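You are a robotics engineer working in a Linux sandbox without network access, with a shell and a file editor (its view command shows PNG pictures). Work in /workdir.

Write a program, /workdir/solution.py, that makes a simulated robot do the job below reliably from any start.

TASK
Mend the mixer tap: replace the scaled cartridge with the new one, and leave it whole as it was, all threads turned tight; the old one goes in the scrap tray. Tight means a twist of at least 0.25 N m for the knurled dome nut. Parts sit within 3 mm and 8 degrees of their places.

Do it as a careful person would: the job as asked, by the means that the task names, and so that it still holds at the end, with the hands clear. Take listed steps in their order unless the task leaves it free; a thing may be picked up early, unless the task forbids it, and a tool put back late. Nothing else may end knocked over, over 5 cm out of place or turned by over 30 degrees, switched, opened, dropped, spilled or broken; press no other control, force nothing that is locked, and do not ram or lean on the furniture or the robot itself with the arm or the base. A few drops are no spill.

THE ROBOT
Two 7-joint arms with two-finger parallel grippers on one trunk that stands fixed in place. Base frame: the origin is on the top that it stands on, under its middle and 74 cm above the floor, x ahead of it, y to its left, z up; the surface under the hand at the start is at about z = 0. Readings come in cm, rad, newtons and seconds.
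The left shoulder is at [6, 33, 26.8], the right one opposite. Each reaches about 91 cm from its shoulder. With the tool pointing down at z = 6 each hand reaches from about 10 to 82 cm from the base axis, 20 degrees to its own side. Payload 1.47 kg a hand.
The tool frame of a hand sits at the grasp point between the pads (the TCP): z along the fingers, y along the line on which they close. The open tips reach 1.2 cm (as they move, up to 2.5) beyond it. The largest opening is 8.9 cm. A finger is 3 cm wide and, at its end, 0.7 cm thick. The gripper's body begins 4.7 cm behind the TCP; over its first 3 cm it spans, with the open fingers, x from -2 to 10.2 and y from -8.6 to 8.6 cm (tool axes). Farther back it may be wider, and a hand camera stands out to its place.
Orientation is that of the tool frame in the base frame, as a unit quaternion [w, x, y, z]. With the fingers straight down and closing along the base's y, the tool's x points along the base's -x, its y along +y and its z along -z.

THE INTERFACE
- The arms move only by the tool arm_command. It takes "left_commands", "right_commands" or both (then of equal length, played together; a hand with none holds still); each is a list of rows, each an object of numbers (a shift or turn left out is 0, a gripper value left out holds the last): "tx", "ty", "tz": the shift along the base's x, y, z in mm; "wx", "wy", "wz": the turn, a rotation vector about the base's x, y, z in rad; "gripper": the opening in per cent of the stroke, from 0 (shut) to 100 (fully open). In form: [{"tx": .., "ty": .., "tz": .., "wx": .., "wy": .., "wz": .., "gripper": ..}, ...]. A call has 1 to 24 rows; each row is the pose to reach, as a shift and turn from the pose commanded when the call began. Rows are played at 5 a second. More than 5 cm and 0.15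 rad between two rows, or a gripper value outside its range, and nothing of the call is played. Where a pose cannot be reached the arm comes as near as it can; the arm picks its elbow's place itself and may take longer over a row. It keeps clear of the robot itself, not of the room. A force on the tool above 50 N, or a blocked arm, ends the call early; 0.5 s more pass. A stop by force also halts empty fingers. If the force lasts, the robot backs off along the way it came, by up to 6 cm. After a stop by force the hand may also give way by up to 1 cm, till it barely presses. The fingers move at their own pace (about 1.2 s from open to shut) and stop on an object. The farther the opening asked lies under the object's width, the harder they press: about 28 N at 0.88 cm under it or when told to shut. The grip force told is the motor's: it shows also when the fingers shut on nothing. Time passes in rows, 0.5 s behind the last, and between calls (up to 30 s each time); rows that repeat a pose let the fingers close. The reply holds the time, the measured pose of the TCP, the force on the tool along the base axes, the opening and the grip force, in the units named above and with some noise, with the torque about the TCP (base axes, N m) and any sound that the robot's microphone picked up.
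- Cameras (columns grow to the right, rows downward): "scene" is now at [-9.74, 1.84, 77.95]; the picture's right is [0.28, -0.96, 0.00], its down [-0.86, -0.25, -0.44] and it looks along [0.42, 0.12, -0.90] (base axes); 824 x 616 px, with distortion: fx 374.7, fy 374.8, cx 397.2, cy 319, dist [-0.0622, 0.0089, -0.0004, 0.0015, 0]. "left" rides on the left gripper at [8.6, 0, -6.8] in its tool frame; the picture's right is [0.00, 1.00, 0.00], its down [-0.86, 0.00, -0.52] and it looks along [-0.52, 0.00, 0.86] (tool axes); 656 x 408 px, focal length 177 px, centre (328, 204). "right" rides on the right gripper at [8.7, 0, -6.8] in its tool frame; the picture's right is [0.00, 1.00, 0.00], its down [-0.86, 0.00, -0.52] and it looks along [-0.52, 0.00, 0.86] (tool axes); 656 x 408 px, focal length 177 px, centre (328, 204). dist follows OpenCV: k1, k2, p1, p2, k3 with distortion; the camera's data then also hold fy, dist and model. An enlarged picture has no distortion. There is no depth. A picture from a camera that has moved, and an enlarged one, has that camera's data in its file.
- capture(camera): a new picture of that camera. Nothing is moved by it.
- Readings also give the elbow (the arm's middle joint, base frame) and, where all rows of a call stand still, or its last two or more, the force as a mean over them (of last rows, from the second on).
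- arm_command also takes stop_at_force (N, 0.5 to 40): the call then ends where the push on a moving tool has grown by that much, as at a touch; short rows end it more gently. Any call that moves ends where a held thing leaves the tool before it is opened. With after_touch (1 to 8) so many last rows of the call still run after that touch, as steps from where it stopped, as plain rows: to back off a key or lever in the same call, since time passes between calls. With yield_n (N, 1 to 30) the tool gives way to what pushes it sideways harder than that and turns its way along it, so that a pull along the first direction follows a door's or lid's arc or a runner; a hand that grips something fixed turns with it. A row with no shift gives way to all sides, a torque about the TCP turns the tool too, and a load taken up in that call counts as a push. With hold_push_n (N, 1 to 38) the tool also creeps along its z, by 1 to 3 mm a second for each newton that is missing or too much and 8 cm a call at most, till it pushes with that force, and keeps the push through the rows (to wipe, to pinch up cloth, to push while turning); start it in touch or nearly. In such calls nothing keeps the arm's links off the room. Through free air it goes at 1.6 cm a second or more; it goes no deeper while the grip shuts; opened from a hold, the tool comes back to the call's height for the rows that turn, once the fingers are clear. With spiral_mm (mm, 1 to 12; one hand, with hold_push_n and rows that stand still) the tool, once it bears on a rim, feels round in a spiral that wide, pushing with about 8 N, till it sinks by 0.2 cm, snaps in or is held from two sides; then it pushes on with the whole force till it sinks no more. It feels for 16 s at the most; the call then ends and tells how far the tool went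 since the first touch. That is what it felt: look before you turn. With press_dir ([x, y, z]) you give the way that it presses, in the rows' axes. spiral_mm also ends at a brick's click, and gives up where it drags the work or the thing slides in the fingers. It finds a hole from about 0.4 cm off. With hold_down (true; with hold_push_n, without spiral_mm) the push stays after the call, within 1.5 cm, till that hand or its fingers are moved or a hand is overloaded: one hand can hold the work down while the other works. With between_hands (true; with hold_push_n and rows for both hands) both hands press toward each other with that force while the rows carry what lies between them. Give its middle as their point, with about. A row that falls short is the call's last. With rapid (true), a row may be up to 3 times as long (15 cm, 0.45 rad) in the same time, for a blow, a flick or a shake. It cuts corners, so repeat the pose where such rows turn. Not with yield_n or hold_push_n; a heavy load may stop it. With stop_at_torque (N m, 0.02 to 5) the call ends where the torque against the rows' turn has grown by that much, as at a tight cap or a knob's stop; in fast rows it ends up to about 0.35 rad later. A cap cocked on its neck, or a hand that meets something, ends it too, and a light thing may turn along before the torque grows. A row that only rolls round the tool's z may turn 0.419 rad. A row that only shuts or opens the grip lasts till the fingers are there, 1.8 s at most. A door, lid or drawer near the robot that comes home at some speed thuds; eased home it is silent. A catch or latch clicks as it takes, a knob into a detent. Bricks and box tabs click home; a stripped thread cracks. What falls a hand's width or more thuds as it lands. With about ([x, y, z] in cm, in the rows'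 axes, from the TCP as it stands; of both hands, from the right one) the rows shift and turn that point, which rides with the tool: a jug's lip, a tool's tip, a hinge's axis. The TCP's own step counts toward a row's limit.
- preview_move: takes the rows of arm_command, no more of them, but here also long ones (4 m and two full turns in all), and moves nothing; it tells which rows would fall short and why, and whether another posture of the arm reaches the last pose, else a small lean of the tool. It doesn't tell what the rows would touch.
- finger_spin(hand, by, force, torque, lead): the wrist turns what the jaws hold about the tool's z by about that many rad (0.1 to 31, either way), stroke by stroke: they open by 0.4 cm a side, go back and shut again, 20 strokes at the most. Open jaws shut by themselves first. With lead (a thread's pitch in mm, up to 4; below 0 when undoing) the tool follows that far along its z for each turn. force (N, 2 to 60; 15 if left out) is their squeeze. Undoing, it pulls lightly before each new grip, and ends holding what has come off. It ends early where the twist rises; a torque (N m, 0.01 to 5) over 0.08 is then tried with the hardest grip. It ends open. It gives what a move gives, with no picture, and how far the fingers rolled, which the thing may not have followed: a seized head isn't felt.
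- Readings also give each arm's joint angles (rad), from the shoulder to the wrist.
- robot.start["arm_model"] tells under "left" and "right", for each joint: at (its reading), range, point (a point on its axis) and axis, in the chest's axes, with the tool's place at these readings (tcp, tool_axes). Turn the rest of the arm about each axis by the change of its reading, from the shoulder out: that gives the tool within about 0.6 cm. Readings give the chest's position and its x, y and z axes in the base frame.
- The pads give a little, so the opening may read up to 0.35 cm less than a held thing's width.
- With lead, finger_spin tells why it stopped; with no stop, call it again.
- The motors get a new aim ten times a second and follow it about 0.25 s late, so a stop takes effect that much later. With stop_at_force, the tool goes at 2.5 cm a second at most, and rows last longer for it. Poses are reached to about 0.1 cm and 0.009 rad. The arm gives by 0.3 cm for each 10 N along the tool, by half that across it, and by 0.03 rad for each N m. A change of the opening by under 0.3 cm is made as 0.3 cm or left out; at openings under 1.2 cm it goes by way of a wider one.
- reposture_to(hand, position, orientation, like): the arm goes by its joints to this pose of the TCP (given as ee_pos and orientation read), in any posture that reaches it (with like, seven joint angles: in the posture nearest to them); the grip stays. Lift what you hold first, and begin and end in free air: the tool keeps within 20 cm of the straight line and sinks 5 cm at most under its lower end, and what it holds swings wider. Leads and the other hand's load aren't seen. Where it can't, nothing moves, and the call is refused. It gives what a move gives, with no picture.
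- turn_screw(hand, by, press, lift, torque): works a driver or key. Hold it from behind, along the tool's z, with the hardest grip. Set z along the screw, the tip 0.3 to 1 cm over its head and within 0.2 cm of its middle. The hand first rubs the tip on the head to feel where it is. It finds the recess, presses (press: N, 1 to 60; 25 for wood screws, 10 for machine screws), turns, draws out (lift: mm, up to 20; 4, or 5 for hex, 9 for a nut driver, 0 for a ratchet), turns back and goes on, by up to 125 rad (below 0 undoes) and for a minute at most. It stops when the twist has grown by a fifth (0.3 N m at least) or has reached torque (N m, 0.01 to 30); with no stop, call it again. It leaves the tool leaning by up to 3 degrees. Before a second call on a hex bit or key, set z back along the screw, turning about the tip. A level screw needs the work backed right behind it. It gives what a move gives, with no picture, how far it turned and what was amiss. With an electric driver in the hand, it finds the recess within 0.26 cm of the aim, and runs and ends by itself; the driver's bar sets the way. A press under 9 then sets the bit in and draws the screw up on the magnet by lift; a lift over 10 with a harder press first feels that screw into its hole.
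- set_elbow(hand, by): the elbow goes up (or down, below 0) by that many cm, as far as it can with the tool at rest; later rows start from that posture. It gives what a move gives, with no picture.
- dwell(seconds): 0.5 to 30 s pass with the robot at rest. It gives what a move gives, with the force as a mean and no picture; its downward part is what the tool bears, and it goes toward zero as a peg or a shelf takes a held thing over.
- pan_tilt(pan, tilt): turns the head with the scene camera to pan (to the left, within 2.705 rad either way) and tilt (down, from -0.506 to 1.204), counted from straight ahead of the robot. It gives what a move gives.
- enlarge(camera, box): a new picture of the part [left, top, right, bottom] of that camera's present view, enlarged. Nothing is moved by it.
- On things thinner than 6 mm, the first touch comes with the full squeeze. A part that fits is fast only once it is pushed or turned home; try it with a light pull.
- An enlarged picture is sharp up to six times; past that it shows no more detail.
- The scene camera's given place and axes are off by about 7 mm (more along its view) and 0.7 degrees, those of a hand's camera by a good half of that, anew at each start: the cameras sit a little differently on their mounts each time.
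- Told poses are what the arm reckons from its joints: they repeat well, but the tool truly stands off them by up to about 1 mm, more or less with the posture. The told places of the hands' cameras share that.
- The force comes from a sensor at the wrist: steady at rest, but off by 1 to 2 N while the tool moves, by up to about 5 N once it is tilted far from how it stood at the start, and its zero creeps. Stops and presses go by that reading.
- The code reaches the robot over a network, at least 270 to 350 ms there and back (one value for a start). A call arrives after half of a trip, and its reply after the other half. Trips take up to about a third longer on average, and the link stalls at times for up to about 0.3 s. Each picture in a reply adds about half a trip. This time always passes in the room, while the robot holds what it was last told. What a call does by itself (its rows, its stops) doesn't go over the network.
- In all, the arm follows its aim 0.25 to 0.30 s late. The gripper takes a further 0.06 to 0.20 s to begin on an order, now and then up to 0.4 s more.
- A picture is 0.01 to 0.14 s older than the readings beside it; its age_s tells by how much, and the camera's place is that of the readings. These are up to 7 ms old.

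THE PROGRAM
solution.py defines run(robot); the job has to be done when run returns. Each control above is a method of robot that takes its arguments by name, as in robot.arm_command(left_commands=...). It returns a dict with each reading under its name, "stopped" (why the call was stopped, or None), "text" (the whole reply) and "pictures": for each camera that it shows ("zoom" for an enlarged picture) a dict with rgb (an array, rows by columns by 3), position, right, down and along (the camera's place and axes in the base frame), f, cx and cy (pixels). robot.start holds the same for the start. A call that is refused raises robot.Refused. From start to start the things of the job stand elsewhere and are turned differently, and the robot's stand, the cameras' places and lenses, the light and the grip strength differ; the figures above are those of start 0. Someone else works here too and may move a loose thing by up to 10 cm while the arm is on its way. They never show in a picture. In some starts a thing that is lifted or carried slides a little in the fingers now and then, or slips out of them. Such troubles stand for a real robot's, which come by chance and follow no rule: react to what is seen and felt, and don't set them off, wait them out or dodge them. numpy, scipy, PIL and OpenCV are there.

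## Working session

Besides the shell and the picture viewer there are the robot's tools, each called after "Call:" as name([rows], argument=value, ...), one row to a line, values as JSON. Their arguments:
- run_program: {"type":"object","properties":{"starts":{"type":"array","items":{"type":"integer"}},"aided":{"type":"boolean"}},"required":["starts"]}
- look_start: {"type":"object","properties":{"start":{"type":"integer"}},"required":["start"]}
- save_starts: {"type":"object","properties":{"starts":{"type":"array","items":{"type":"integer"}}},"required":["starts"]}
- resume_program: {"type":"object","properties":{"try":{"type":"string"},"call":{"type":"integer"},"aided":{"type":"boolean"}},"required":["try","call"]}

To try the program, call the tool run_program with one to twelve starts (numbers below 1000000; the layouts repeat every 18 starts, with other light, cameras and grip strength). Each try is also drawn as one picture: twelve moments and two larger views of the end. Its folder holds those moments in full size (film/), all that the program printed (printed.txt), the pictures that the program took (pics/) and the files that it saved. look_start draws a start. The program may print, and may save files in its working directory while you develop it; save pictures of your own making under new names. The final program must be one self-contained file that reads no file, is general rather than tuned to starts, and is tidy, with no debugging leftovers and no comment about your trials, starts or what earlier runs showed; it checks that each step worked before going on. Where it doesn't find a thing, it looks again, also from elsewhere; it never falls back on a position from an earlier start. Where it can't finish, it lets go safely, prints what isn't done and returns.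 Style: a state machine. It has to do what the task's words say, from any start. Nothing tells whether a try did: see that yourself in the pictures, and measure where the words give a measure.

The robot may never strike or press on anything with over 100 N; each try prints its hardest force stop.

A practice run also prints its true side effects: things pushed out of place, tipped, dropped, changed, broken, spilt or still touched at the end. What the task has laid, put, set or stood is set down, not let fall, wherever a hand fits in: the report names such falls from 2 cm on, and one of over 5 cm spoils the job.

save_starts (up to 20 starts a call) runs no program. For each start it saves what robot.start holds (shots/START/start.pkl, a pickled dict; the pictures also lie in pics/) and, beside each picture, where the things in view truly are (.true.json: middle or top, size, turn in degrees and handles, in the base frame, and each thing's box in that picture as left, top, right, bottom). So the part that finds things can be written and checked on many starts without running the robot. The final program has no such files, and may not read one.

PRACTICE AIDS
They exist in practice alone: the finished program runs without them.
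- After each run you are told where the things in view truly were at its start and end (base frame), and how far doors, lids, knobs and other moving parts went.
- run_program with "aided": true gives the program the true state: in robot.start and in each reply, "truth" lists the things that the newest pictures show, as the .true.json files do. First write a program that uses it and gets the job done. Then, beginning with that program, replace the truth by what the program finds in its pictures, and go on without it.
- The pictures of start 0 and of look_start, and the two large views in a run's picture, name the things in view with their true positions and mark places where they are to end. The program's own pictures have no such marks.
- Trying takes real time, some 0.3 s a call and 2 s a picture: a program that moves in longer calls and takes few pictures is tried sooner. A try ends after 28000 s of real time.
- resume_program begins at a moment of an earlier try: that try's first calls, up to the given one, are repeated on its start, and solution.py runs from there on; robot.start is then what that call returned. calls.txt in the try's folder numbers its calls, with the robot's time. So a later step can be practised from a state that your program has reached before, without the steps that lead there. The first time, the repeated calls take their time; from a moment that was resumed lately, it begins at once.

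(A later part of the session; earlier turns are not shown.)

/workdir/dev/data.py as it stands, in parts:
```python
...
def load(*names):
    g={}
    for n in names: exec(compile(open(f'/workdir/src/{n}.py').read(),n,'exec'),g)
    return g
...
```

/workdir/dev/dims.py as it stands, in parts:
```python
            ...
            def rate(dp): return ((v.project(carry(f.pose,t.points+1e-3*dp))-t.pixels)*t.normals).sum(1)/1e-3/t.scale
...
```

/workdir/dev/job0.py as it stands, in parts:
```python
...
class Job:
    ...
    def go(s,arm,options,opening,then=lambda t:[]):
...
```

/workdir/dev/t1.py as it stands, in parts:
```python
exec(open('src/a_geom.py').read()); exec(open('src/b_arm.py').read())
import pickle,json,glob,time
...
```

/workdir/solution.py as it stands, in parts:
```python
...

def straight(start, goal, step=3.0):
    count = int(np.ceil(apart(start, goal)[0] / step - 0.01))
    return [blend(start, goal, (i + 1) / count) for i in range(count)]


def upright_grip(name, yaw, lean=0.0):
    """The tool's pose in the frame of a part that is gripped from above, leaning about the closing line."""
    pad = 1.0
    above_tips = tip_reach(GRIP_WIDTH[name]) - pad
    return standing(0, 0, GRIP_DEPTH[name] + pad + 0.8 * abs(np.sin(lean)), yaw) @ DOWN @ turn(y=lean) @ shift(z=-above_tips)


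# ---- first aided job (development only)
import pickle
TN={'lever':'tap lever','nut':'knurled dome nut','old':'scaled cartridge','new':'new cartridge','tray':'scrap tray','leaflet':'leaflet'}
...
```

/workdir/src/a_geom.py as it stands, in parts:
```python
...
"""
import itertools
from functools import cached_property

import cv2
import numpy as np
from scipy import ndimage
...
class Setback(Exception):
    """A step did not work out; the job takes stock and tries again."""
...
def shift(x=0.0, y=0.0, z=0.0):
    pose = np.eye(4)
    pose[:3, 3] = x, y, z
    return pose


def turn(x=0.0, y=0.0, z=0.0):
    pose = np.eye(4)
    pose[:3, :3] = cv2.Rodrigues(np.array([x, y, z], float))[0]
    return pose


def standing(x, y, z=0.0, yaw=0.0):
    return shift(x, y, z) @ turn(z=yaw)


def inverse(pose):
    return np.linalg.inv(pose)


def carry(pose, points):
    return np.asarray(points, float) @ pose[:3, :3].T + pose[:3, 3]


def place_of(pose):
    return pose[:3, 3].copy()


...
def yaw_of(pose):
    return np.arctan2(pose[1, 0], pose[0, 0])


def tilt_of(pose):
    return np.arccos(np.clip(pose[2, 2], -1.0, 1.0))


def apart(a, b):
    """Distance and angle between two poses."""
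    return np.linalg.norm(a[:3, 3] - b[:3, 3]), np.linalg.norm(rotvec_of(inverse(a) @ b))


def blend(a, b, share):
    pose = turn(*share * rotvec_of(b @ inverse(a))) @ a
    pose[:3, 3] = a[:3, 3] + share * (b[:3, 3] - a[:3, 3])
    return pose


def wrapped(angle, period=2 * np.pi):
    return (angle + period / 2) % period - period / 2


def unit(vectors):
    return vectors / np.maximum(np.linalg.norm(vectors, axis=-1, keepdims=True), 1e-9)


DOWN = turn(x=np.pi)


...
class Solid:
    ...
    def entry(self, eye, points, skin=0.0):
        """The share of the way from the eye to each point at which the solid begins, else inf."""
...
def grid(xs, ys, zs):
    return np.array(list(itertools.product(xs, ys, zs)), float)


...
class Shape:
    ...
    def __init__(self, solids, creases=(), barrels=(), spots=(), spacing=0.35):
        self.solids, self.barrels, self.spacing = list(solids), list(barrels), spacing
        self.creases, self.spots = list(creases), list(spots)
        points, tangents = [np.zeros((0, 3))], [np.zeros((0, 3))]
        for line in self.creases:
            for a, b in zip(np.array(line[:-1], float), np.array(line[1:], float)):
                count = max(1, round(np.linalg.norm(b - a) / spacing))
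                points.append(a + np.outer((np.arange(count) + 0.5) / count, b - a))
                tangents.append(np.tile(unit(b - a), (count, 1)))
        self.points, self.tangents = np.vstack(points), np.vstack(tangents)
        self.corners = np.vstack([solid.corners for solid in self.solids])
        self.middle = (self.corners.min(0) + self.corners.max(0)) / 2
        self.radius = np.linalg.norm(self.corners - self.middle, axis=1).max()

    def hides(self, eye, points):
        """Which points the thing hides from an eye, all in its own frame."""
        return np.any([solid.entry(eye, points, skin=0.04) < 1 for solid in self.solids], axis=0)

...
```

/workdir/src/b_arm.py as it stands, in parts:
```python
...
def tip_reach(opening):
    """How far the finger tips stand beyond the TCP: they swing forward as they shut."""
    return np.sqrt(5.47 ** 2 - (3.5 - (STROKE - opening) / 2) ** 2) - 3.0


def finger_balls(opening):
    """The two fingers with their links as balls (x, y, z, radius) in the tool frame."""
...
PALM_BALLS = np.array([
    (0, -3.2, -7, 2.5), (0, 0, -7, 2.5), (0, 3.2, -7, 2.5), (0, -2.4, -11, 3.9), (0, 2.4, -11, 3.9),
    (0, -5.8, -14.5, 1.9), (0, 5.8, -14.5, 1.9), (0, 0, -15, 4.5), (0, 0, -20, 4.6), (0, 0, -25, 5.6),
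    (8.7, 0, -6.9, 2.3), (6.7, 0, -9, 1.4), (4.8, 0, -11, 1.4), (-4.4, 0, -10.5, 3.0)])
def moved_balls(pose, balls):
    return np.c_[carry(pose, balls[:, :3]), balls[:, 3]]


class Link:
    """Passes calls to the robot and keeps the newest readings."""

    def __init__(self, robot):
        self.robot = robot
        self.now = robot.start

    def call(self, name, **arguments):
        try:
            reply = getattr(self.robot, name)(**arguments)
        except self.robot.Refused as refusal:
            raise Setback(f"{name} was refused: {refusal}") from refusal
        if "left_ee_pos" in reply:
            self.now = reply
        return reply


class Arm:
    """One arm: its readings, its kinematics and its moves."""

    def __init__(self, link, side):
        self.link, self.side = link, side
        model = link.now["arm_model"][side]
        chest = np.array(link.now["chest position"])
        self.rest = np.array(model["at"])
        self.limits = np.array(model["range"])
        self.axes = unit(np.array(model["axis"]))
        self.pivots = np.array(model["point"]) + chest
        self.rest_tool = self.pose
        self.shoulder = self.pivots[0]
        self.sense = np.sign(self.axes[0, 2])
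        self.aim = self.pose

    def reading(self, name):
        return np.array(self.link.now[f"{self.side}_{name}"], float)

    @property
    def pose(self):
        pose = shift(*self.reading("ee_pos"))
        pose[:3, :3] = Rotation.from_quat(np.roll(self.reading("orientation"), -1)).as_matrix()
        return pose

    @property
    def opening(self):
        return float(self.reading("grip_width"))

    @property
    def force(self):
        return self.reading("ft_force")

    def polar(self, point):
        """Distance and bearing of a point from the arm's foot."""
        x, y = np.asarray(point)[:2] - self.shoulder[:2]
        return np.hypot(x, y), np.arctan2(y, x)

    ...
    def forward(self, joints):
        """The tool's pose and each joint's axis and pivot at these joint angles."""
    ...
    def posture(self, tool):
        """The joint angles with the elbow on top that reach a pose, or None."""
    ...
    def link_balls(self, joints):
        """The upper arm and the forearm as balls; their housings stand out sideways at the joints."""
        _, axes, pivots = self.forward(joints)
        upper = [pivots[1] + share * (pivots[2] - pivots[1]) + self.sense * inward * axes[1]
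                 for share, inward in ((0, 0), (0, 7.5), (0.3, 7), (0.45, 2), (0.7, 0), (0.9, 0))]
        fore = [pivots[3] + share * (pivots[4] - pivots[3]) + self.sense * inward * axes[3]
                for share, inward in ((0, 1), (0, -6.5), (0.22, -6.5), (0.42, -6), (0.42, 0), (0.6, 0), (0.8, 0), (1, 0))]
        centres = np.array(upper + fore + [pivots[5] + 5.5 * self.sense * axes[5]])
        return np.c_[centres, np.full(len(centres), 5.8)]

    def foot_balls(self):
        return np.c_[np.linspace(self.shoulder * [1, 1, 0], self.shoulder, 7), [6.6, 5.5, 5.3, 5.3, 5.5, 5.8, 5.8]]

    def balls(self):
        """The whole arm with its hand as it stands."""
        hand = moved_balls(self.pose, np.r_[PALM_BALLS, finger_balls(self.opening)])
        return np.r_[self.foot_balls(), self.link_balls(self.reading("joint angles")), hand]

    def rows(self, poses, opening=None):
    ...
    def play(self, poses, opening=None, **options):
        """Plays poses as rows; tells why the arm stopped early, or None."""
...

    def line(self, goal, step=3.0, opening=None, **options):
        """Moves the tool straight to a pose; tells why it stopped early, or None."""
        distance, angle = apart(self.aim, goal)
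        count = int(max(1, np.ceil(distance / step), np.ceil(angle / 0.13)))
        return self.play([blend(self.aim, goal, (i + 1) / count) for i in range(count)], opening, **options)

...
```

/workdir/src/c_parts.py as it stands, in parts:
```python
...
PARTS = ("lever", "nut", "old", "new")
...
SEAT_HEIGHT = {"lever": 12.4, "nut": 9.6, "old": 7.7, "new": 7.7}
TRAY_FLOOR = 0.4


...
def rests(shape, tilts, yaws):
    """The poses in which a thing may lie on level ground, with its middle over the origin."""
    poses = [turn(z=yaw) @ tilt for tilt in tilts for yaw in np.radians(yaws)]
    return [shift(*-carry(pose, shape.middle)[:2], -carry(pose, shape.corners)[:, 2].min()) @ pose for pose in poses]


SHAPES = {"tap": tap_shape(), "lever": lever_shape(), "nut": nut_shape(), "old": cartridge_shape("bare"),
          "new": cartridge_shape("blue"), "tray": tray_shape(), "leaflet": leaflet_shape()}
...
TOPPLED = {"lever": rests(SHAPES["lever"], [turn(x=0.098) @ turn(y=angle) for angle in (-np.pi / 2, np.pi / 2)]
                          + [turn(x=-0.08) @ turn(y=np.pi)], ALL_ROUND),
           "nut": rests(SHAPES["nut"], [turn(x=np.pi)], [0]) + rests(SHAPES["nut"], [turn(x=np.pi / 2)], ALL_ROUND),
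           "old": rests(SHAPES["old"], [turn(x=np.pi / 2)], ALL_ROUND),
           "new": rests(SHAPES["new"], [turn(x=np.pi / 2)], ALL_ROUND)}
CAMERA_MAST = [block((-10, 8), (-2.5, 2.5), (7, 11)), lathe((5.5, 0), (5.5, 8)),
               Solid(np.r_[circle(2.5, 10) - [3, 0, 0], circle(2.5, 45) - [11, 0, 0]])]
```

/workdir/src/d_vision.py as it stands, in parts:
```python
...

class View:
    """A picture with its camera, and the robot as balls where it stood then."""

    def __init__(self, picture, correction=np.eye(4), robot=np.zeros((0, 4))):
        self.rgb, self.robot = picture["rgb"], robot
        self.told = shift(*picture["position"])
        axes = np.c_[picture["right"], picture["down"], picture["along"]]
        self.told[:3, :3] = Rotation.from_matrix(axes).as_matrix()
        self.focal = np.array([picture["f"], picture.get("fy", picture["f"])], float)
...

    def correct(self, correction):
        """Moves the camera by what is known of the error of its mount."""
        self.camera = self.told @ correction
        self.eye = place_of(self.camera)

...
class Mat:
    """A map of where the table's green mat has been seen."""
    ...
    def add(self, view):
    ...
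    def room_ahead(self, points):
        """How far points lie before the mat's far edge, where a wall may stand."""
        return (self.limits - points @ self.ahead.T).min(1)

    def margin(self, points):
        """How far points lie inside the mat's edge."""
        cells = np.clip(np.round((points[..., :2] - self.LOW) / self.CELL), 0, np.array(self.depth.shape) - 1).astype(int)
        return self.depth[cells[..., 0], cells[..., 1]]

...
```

```bash
cd /workdir; python - <<'E'
s=open('src/a_geom.py').read()
s=s.replace("import itertools\nfrom functools import cached_property\n","import itertools\nfrom collections import Counter\nfrom functools import cached_property\nfrom typing import NamedTuple\n")
s=s.replace('''DOWN = turn(x=np.pi)
''','''def straight(start, goal, step=3.0):
    """Poses on the way from one pose to another, short enough for rows."""
    distance, angle = apart(start, goal)
    count = int(max(1, np.ceil(distance / step - 0.01), np.ceil(angle / 0.13)))
    return [blend(start, goal, (i + 1) / count) for i in range(count)]


def cheapest(options):
    """The choices of some (cost, choice) pairs in the order of their costs; a cost of None rules one out."""
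    return [choice for _, choice in sorted((pair for pair in options if pair[0] is not None), key=lambda pair: pair[0])]


DOWN = turn(x=np.pi)
''')
s=s.replace('''    def hides(self, eye, points):''','''    def gap(self, points, radii, enough=6.0):
        """The least distance of some balls in the thing's own frame, as far as it is small."""
        near = np.linalg.norm(points - self.middle, axis=1) - radii < self.radius + enough
        if not near.any():
            return enough
        return min(enough, *((solid.distance(points[near]) - radii[near]).min() for solid in self.solids))

    def grounded(self, pose):
        """A pose moved so that the thing touches level ground, with its middle over the origin."""
        return shift(*-carry(pose, self.middle)[:2], -carry(pose, self.corners)[:, 2].min()) @ pose

    def hides(self, eye, points):''')
s=s.replace('''        self.radius = np.linalg.norm(self.corners - self.middle, axis=1).max()
''','''        self.radius = np.linalg.norm(self.corners - self.middle, axis=1).max()
        outline = np.r_[self.corners[::5], self.points[::6]]
        self.balls = np.c_[outline, np.zeros(len(outline))]
''')
open('src/a_geom.py','w').write(s)

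s=open('src/c_parts.py').read()
s=s.replace('''    poses = [turn(z=yaw) @ tilt for tilt in tilts for yaw in np.radians(yaws)]
    return [shift(*-carry(pose, shape.middle)[:2], -carry(pose, shape.corners)[:, 2].min()) @ pose for pose in poses]
''','''    return [shape.grounded(turn(z=yaw) @ tilt) for tilt in tilts for yaw in np.radians(yaws)]
''')
s=s.replace('''TRAY_FLOOR = 0.4
''','''CLEAR_HEIGHT = {"lever": 14.2, "nut": 14.2, "old": 10.7, "new": 10.7}
PLATE_TOP, TRAY_FLOOR = 1.0, 0.4
''')
s=s.replace('''CAMERA_MAST = [''','''ALIKE_TURNS = {name: np.radians(turns) for name, turns in (
    ("lever", [0]), ("nut", range(0, 360, 15)), ("old", [0, 180]), ("new", [0, 180]))}
CAMERA_MAST = [''')
open('src/c_parts.py','w').write(s)

s=open('src/b_arm.py').read()
a=s.index('class Link:'); b=s.index('class Arm:')
s=s[:a]+'''def hand_balls(opening):
    return np.r_[finger_balls(opening), PALM_BALLS]


class Link:
    """Passes calls to the robot; keeps the newest readings, the sounds heard and the pictures that still hold."""

    def __init__(self, robot):
        self.robot, self.now = robot, robot.start
        self.pictures = dict(robot.start["pictures"])
        self.sounds = []

    def call(self, name, **arguments):
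        try:
            reply = getattr(self.robot, name)(**arguments)
        except self.robot.Refused as refusal:
            raise Setback(f"{name} was refused: {refusal}") from refusal
        if name not in ("capture", "enlarge", "preview_move"):
            self.now, self.pictures = reply, {}
        self.sounds += [line for line in reply["text"].splitlines() if line.startswith("heard")]
        return reply


'''+s[b:]
s=s.replace('''        self.aim = self.pose

    def reading''','''        self.aim = self.pose
        self.held, self.hold = None, None

    def reading''')
s=s.replace('''    @property
    def force(self):
        return self.reading("ft_force")
''','''    @property
    def force(self):
        return self.reading("ft_force")

    @property
    def load_pose(self):
        """Where the held part is."""
        return self.pose @ inverse(self.hold.tool)
''')
old=s[s.index("        fore = [pivots[3] + share"):s.index("        centres = np.array(upper + fore")]
s=s.replace(old,'''        sleeve = pivots[4] - axes[4] * np.sign(axes[4] @ (pivots[4] - pivots[3])) * 20
        fore = [pivots[3] + share * (sleeve - pivots[3]) + self.sense * inward * axes[3]
                for share, inward in ((0, 1), (0, -6.5), (0.5, -6.5), (1, -6))] + list(np.linspace(sleeve, pivots[4], 4))
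''')
s=s.replace("hand = moved_balls(self.pose, np.r_[PALM_BALLS, finger_balls(self.opening)])","hand = moved_balls(self.pose, hand_balls(self.opening))")
a=s.index('    def line(self')
s=s[:a]+'''    def line(self, goal, step=3.0, **options):
        """Moves the tool straight to a pose; tells why it stopped early, or None."""
        return self.play(straight(self.aim, goal, step), **options)

    def grip(self, opening):
        self.play([self.aim], opening)

    def force_at_rest(self):
        self.play([self.aim] * 3)
        return self.force

    def settle(self, slack):
        """Takes the usual posture, in steps so small that the tool swings out by less than the slack."""
        now, usual = self.reading("joint angles"), self.posture(self.aim)
        if usual is None or np.abs(usual - now).max() < 0.08:
            return
        count = int(np.sqrt(apart(self.forward((now + usual) / 2)[0], self.aim)[0] / slack)) + 1
        quaternion = np.roll(Rotation.from_matrix(self.aim[:3, :3]).as_quat(), 1)
        for like in np.linspace(now, usual, count + 1)[1:] if count < 5 else []:
            self.link.call("reposture_to", hand=self.side, position=self.aim[:3, 3].tolist(),
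                           orientation=quaternion.tolist(), like=like.tolist())
        if apart(self.pose, self.aim)[0] > 0.3:
            self.aim = self.pose
'''
open('src/b_arm.py','w').write(s)

s=open('src/d_vision.py').read()
a=s.index('class View:'); b=s.index('    def correct(')
s=s[:a]+'''def camera_pose(picture):
    pose = shift(*picture["position"])
    pose[:3, :3] = Rotation.from_matrix(np.c_[picture["right"], picture["down"], picture["along"]]).as_matrix()
    return pose


class View:
    """A picture with its camera."""

    def __init__(self, picture, correction=np.eye(4), told=None):
        self.rgb = picture["rgb"]
        self.told = camera_pose(picture) if told is None else told
        self.focal = np.array([picture["f"], picture.get("fy", picture["f"])], float)
        self.centre = np.array([picture["cx"], picture["cy"]]) - 0.5
        self.dist = np.array(picture.get("dist", np.zeros(5)), float)
        self.size = np.array(self.rgb.shape[1::-1])
        self.correct(correction)

'''+s[b:]
open('src/d_vision.py','w').write(s)
E
cat > src/e_plan.py <<'E'


# ---------------------------------------------------------------- grips

HOVER = 4.5
SPARE_OPENING = 1.8
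MOST_LEAN = 1.15


class Grip(NamedTuple):
    """A way to hold a part: the tool's pose in its frame. A square grip is the one for fitting it to the tap."""

    tool: np.ndarray
    width: float
    cost: float = 0.0
    square: bool = False


def grips_at(centre, width, costs, fits=False, frame=np.eye(4)):
    """Grips from all sides on a place of a part; costs are by the turn of the closing line, in degrees."""
    grips = []
    for (yaw, cost), pitch in itertools.product(costs.items(), np.arange(-180, 180, 7.5)):
        towards = shift(*centre) @ frame @ turn(z=np.radians(yaw)) @ DOWN @ turn(y=np.radians(pitch))
        for aside, depth, extra in ((0, 1.0, 0), (0, 0.55, 0.7), (-0.8, 0.55, 1.5), (0.8, 0.55, 1.5)):
            grips.append(Grip(towards @ shift(x=aside, z=depth - tip_reach(width)), width, cost + extra,
                              fits and pitch == 0 and extra == 0 and cost < 2))
    return grips


def cartridge_grips():
    return (grips_at((0, 0, 5.5), 1.0, {90: 0, -90: 0, 0: 0.6, 180: 0.6}, fits=True)
            + grips_at((0, 0, 1.5), 3.5, dict.fromkeys(range(0, 360, 30), 3.0)))


GRIPS = {"lever": grips_at((0, 0, 1.35), 3.8, {yaw: min(3.0, 0.05 * abs(abs(yaw) - 90)) for yaw in range(-180, 180, 15)},
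                           fits=True)
         + grips_at((0, -3.9, 2.6), 2.1, {90: 4.0, -90: 4.0})
         + grips_at((0, -3.9, 2.6), 0.65, {90: 4.0, -90: 4.0}, frame=turn(y=np.pi / 2)),
         "nut": grips_at((0, 0, 1.35), 5.25, dict.fromkeys(range(0, 360, 15), 0.0), fits=True),
         "old": cartridge_grips()}
GRIPS["new"] = GRIPS["old"]


def lean_of(tool):
    return np.arccos(np.clip(-tool[..., 2, 2], -1.0, 1.0))


def clears_ground(tools, width, level=0.0):
    """Whether the hand stays off the ground at some poses, both open and shut on a width."""
    balls = np.r_[finger_balls(width), finger_balls(width + SPARE_OPENING), PALM_BALLS + [0, 0, 0, 0.5]]
    return (tools[..., 2, :3] @ balls[:, :3].T + tools[..., 2, 3:] - balls[:, 3]).min(-1) > level + 0.2


def fits_round(name, grip):
    """Whether the hand can come to a grip and shut with nothing but its pads touching the part."""
    coming = [moved_balls(shift(z=-back), hand_balls(grip.width + SPARE_OPENING)) for back in (0, 1.2, 2.4, 3.6)]
    balls = moved_balls(grip.tool, np.vstack(coming + [finger_balls(grip.width + 0.4)]))
    return SHAPES[name].gap(balls[:, :3], balls[:, 3]) > 0


def stance(name, grip):
    """The most upright pose in which a part can be set on the ground with a grip, or None."""
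    axis, angle = unit(np.cross(grip.tool[:3, 2], [0, 0, -1.0])), lean_of(grip.tool)
    for tilt in np.arange(max(0.0, angle - MOST_LEAN), angle + 0.05, 0.05):
        pose = SHAPES[name].grounded(turn(*axis * tilt))
        if clears_ground(pose @ grip.tool, grip.width):
            return pose
    return None


def level_stance(name, pose):
    """The pose on the ground, upright or lying, that is nearest to a pose."""
    axis = unit(np.cross(pose[:3, 2], [0, 0, 1.0]))
    return SHAPES[name].grounded(turn(*axis * wrapped(tilt_of(pose), np.pi / 2)) @ pose)


# ---------------------------------------------------------------- the room

class Room:
    """What is known of the table and of the things on it, and where a hand may go."""

    def __init__(self, arms):
        self.arms, self.mat, self.poses = arms, Mat(), {}

    def seat(self, name):
        return self.poses["tap"] @ shift(z=SEAT_HEIGHT[name])

    def over_tap(self, pose):
        return "tap" in self.poses and pose[2, 3] > 7 and np.linalg.norm(pose[:2, 3] - self.poses["tap"][:2, 3]) < 2

    def on_tap(self, name):
        return self.over_tap(self.poses[name])

    def in_tray(self, name):
        middle = carry(inverse(self.poses["tray"]) @ self.poses[name], SHAPES[name].middle)
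        return bool((np.abs(middle) < [5.5, 4.5, 4.5]).all())

    def ground(self, places):
        """Some places on the table, raised where they lie on the tap's plate or in the tray."""
        places = np.array(places, float) * [1, 1, 0]
        for name, half, level in (("tap", (7, 6), PLATE_TOP), ("tray", (6, 5), TRAY_FLOOR)):
            if name in self.poses:
                places[(np.abs(carry(inverse(self.poses[name]), places)[:, :2]) < half).all(1), 2] = level
        return places

    def hider(self, *skip):
        """A test of which points the robot and the things but some hide from a view."""
        poses = {**self.poses, **{arm.held: arm.load_pose for arm in self.arms if arm.held}}
        things = [(SHAPES[name], inverse(pose)) for name, pose in poses.items() if name not in skip]
        robot = np.vstack([arm.balls() for arm in self.arms])

        def hidden(view, points):
            balls = robot[np.linalg.norm(robot[:, :3] - view.eye, axis=1) > robot[:, 3] + 1.5]
            rays, centres = points - view.eye, balls[:, :3] - view.eye
            lengths = np.linalg.norm(rays, axis=1, keepdims=True)
            ahead = rays @ centres.T / lengths
            misses = (centres ** 2).sum(1) - ahead ** 2 + (ahead - np.clip(ahead, 0, lengths)) ** 2
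            covers = [(misses < balls[:, 3] ** 2).any(1)] + [solid.entry(view.eye, points) < 1 for solid in CAMERA_MAST]
            return np.any(covers + [shape.hides(carry(into, view.eye), carry(into, points)) for shape, into in things], 0)

        return hidden

    def gap(self, balls, skip=()):
        """The least distance of some balls from the things, and from the wall behind the table."""
        points, radii = balls[:, :3], balls[:, 3]
        gaps = [SHAPES[name].gap(carry(inverse(pose), points), radii)
                for name, pose in self.poses.items() if name not in skip]
        return min(gaps + [(self.mat.room_ahead(points) - radii).min()])

    def robot_gap(self, arm, balls):
        """The least distance of some balls at the end of one arm from the rest of the robot."""
        others = np.vstack([each.foot_balls() if each is arm else each.balls() for each in self.arms])
        return min([ball_gap(balls, others)] + [(solid.distance(balls[:, :3]) - balls[:, 3]).min() for solid in CAMERA_MAST])

    def strain(self, arm, tool, opening, skip=()):
        """How awkward a pose of the hand is, from 0 up; None where it is out of reach or touches something."""
        fingers, palm = moved_balls(tool, finger_balls(opening)), moved_balls(tool, PALM_BALLS)
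        gap = min(self.gap(fingers, skip), self.gap(palm) - 0.5)
        own = self.robot_gap(arm, np.r_[fingers, palm])
        if gap < 0.2 or own < 0.5:
            return None
        joints = arm.posture(tool)
        if joints is None or self.gap(arm.link_balls(joints)) < 0.5:
            return None
        return (max(0, 2.5 - gap) + 0.5 * max(0, 5 - own) + 3 * max(0, abs(joints[6]) - 2.0) + 0.15 * abs(joints[6])
                + 8 * max(0, joints[3] - 2.9) + 4 * max(0, 1.35 - joints[3]))

    def path(self, arm, goal, opening):
        """The poses up and round the arm's foot to over a goal, as low as is clear, and those down to it; or None."""
        start, balls = arm.aim, hand_balls(opening)
        if arm.held:
            balls = np.r_[balls, moved_balls(inverse(arm.hold.tool), SHAPES[arm.held].balls)]
        ends = []
        for tool, near in ((start, -arm.sense * arm.reading("joint angles")[6]), (goal, 0.0)):
            reach, bearing = arm.polar(tool[:3, 3])
            roll = near + wrapped(yaw_of(tool) - bearing - near)
            ends.append((np.array([reach, bearing, roll]), inverse(standing(*tool[:3, 3], yaw_of(tool))) @ tool))
        (first, first_lean), (last, last_lean) = ends
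        length = np.hypot(last[0] - first[0], (last[1] - first[1]) * max(first[0], last[0]))
        angle = abs(last[1:].sum() - first[1:].sum()) + apart(first_lean, last_lean)[1]
        level = []
        for share in np.linspace(0, 1, 2 + int(max(length / 3.0, angle / 0.13))):
            reach, bearing, roll = first + share * (last - first)
            x, y = arm.shoulder[:2] + reach * np.array([np.cos(bearing), np.sin(bearing)])
            level.append(standing(x, y, 0, bearing + roll) @ blend(first_lean, last_lean, share))

        def swept(poses):
            return np.vstack([moved_balls(pose, balls) for pose in poses])

        at_ends = min(0.5, self.gap(swept([start, goal])) - 0.05)
        sweep = swept(level)
        lowest = (8.0 if length > 4 else 3.0) - (sweep[:, 2] - sweep[:, 3]).min()
        for height in np.arange(max(start[2, 3], goal[2, 3], lowest), 47.0, 1.5):
            raised = sweep + [0, 0, height, 0]
            if self.gap(raised) > min(2.0, max(at_ends, 0.3 * length)) and self.robot_gap(arm, raised) > 0:
                across = [shift(z=height) @ pose for pose in level]
                up, down = straight(start, across[0]), straight(across[-1], goal)
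                return (up + across[1:], down) if self.gap(swept(up + down)) >= at_ends else None
        return None

    def free_spots(self, arm, name):
        """Places on the bare mat where an arm can well stand a part and take it up again, near the tap first."""
        places = self.mat.places(2.5, self.poses["tap"][:2, 3], 42)
        options = []
        for place in places[self.mat.margin(places) > 7]:
            column = np.array([[*place[:2], 2, 3.0], [*place[:2], 9, 4.5], [*place[:2], 16, 6.0]])
            gap = min(self.gap(column, [name]), self.robot_gap(arm, column) - 3)
            if gap > 2 and 25 < arm.polar(place)[0] < 60:
                cost = 0.1 * np.linalg.norm(place - place_of(self.poses["tap"])) + 0.6 * max(0, 6 - gap)
                options.append((cost, place))
        return cheapest(options)

    def tray_spots(self):
        return carry(self.poses["tray"], sorted(grid((0, -1.7, 1.7, -3.4, 3.4), (0, -2.4, 2.4), [TRAY_FLOOR]).tolist(),
                                                key=lambda spot: np.hypot(*spot[:2])))

    def placings(self, arm, name, grip, pose, spots, room):
        """The ways to set a part down on some spots in a stance, with some room round it, as (strain, pose)."""
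        hand_yaw = yaw_of(pose @ grip.tool)
        for spot in spots:
            bearing = arm.polar(spot)[1]
            options = []
            for roll in np.radians([0, 30, -30, 60, -60, 90, -90, 120, -120, 145, -145]):
                placed = standing(*spot, bearing + roll - hand_yaw) @ pose
                outline = moved_balls(placed, SHAPES[name].balls)
                outline[:, 2] = np.maximum(outline[:, 2], 1.5)
                if min(self.gap(outline, [name]), self.robot_gap(arm, outline)) > room:
                    strain = self.strain(arm, placed @ grip.tool, grip.width + SPARE_OPENING, [name])
                    if strain is not None and arm.posture(shift(z=6) @ placed @ grip.tool) is not None:
                        options.append((strain, placed))
                if len(options) == 3:
                    break
            yield from sorted(options, key=lambda option: option[0])

    def seatings(self, arm, name, grip):
        """The ways to fit a part to the tap with a grip, as (strain, pose)."""
        seats = [self.seat(name) @ turn(z=angle) for angle in ALIKE_TURNS[name]]
        for seat in sorted(seats, key=lambda seat: abs(arm.roll(seat @ grip.tool))):
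            strain = self.strain(arm, seat @ grip.tool, grip.width + SPARE_OPENING, PARTS)
            if strain is not None:
                yield strain, seat

    def grips(self, arm, name, rate):
        """The grips by which an arm can take a part, the best first; rate(grip) is a further cost, or None."""
        pose, grips = self.poses[name], GRIPS[name]
        tools, widths = pose @ np.array([grip.tool for grip in grips]), np.array([grip.width for grip in grips])
        usable = (lean_of(tools) < MOST_LEAN) & (np.abs(tools[:, 2, 1]) < 0.3 + np.sin(tilt_of(pose)) * self.on_tap(name))
        if name in ("old", "new") and tilt_of(pose) > 0.8:
            usable &= widths > 2
        for width in np.unique(widths):
            usable[widths == width] &= clears_ground(tools[widths == width], width)
        rated = [(rate(grips[i]), i) for i in np.flatnonzero(usable)]
        rated = sorted((cost + grips[i].cost + 3 * lean_of(tools[i]) + 2 * abs(tools[i, 2, 1]), i)
                       for cost, i in rated if cost is not None)
        waiting = []
        for cost, i in rated:
            while waiting and waiting[0][0] <= cost:
                yield grips[waiting.pop(0)[1]]
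            if fits_round(name, grips[i]):
                strain = self.strain(arm, tools[i], grips[i].width + SPARE_OPENING, [name])
                if strain is not None and arm.posture(tools[i] @ shift(z=-HOVER)) is not None:
                    waiting = sorted(waiting + [(cost + strain, i)])
        yield from (grips[i] for _, i in waiting)
E
python - <<'E'
s=open('/workdir/src/b_arm.py').read()
s=s.replace('''def hand_balls(opening):''','''def ball_gap(some, others):
    return (np.linalg.norm(some[:, None, :3] - others[:, :3], axis=2) - some[:, 3:] - others[:, 3]).min()


def hand_balls(opening):''')
open('/workdir/src/b_arm.py','w').write(s)
E
cd dev; cat > p1.py <<'E'
import sys,time; sys.path.insert(0,'/workdir/dev')
from data import *
t0=time.time(); globals().update(load('a_geom','b_arm','c_parts','d_vision','e_plan')); print('load',time.time()-t0,{k:len(v) for k,v in GRIPS.items()})
np.set_printoptions(precision=2,suppress=True,linewidth=190,legacy='1.25')
for n,P in [('nut',TOPPLED['nut'][0]),('nut',TOPPLED['nut'][1]),('new',TOPPLED['new'][0]),('lever',TOPPLED['lever'][0]),('lever',TOPPLED['lever'][36]),('lever',TOPPLED['lever'][72])]:
    t0=time.time(); out=[]
    for g in GRIPS[n]:
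        T=P@g.tool
        if lean_of(T)<MOST_LEAN and abs(T[2,1])<.3 and clears_ground(T,g.width) and (n!='new' or g.width>2):
            S=stance(n,g)
            if S is not None: out.append((np.degrees(tilt_of(S)),g.cost,np.degrees(lean_of(T)),np.degrees(lean_of(S@g.tool)),g.width,carry(S,SHAPES[n].middle)[2],g))
    out.sort(key=lambda o:o[:2]); print(n,round(np.degrees(tilt_of(P))),len(out),round(time.time()-t0,1)); k=0; seen=set()
    for o in out:
        key=tuple(np.round(o[:6]))
        if key not in seen and fits_round(n,o[-1]): seen.add(key); print('   resid,cost,lean1,lean2,w,zmid',np.array(o[:6])); k+=1
        if k>5: break
E
python p1.py
```

```text
load 0.529710054397583 {'lever': 5376, 'nut': 4608, 'old': 3072, 'new': 3072}
nut 180 672 0.5
   resid,cost,lean1,lean2,w,zmid [79.47  1.5  37.5  63.03  5.25  2.81]
   resid,cost,lean1,lean2,w,zmid [79.89  1.5  60.   40.11  5.25  2.8 ]
   resid,cost,lean1,lean2,w,zmid [82.34  1.5  37.5  60.16  5.25  2.76]
   resid,cost,lean1,lean2,w,zmid [84.53  0.7  52.5  42.97  5.25  2.72]
   resid,cost,lean1,lean2,w,zmid [84.53  0.7  52.5  42.97  5.25  2.73]
   resid,cost,lean1,lean2,w,zmid [86.97  0.7  30.   63.03  5.25  2.68]
nut 90 338 0.1
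   resid,cost,lean1,lean2,w,zmid [ 0.    0.7  61.12 30.    5.25  1.28]
   resid,cost,lean1,lean2,w,zmid [ 0.    0.7  60.   30.    5.25  1.28]
   resid,cost,lean1,lean2,w,zmid [ 0.    0.7  39.98 52.5   5.25  1.28]
   resid,cost,lean1,lean2,w,zmid [ 0.    0.7  37.5  52.5   5.25  1.28]
   resid,cost,lean1,lean2,w,zmid [ 0.    1.5  53.98 37.5   5.25  1.28]
   resid,cost,lean1,lean2,w,zmid [ 0.    1.5  52.5  37.5   5.25  1.28]
new 90 106 0.1
   resid,cost,lean1,lean2,w,zmid [ 8.59  4.5  45.   36.41  3.5   3.47]
   resid,cost,lean1,lean2,w,zmid [ 8.59  4.5  37.5  43.91  3.5   3.47]
   resid,cost,lean1,lean2,w,zmid [11.46  4.5  30.   48.54  3.5   3.52]
   resid,cost,lean1,lean2,w,zmid [13.07  4.5  22.5  54.43  3.5   3.55]
   resid,cost,lean1,lean2,w,zmid [17.19  4.5  37.5  35.31  3.5   3.61]
   resid,cost,lean1,lean2,w,zmid [17.7   4.5  15.   57.3   3.5   3.62]
lever 90 306 0.1
   resid,cost,lean1,lean2,w,zmid [14.32  4.5  31.3  45.68  3.8   1.87]
   resid,cost,lean1,lean2,w,zmid [15.93  4.5  24.28 51.57  3.8   1.89]
   resid,cost,lean1,lean2,w,zmid [17.7   4.5  17.64 57.3   3.8   1.9 ]
   resid,cost,lean1,lean2,w,zmid [22.92  4.5  31.3  37.08  3.8   1.93]
   resid,cost,lean1,lean2,w,zmid [24.11  4.    5.61 65.89  0.65  2.3 ]
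   resid,cost,lean1,lean2,w,zmid [24.11  4.   13.11 65.89  0.65  2.48]
lever 90 306 0.1
   resid,cost,lean1,lean2,w,zmid [14.32  4.5  31.3  45.68  3.8   1.87]
   resid,cost,lean1,lean2,w,zmid [15.93  4.5  24.28 51.57  3.8   1.89]
   resid,cost,lean1,lean2,w,zmid [17.7   4.5  17.64 57.3   3.8   1.9 ]
   resid,cost,lean1,lean2,w,zmid [22.92  4.5  31.3  37.08  3.8   1.93]
   resid,cost,lean1,lean2,w,zmid [24.11  4.    5.61 65.89  0.65  2.3 ]
   resid,cost,lean1,lean2,w,zmid [24.11  4.   13.11 65.89  0.65  2.48]
lever 175 703 0.4
   resid,cost,lean1,lean2,w,zmid [64.47  0.7  57.08 63.03  3.8   4.3 ]
   resid,cost,lean1,lean2,w,zmid [67.34  2.2  56.5  60.16  3.8   4.29]
   resid,cost,lean1,lean2,w,zmid [67.34  2.25 56.94 60.16  3.8   4.54]
   resid,cost,lean1,lean2,w,zmid [69.11  0.7  49.58 65.89  3.8   4.55]
   resid,cost,lean1,lean2,w,zmid [69.11  1.45 49.44 65.89  3.8   4.64]
   resid,cost,lean1,lean2,w,zmid [70.2   2.95 55.81 57.3   3.8   3.84]
```

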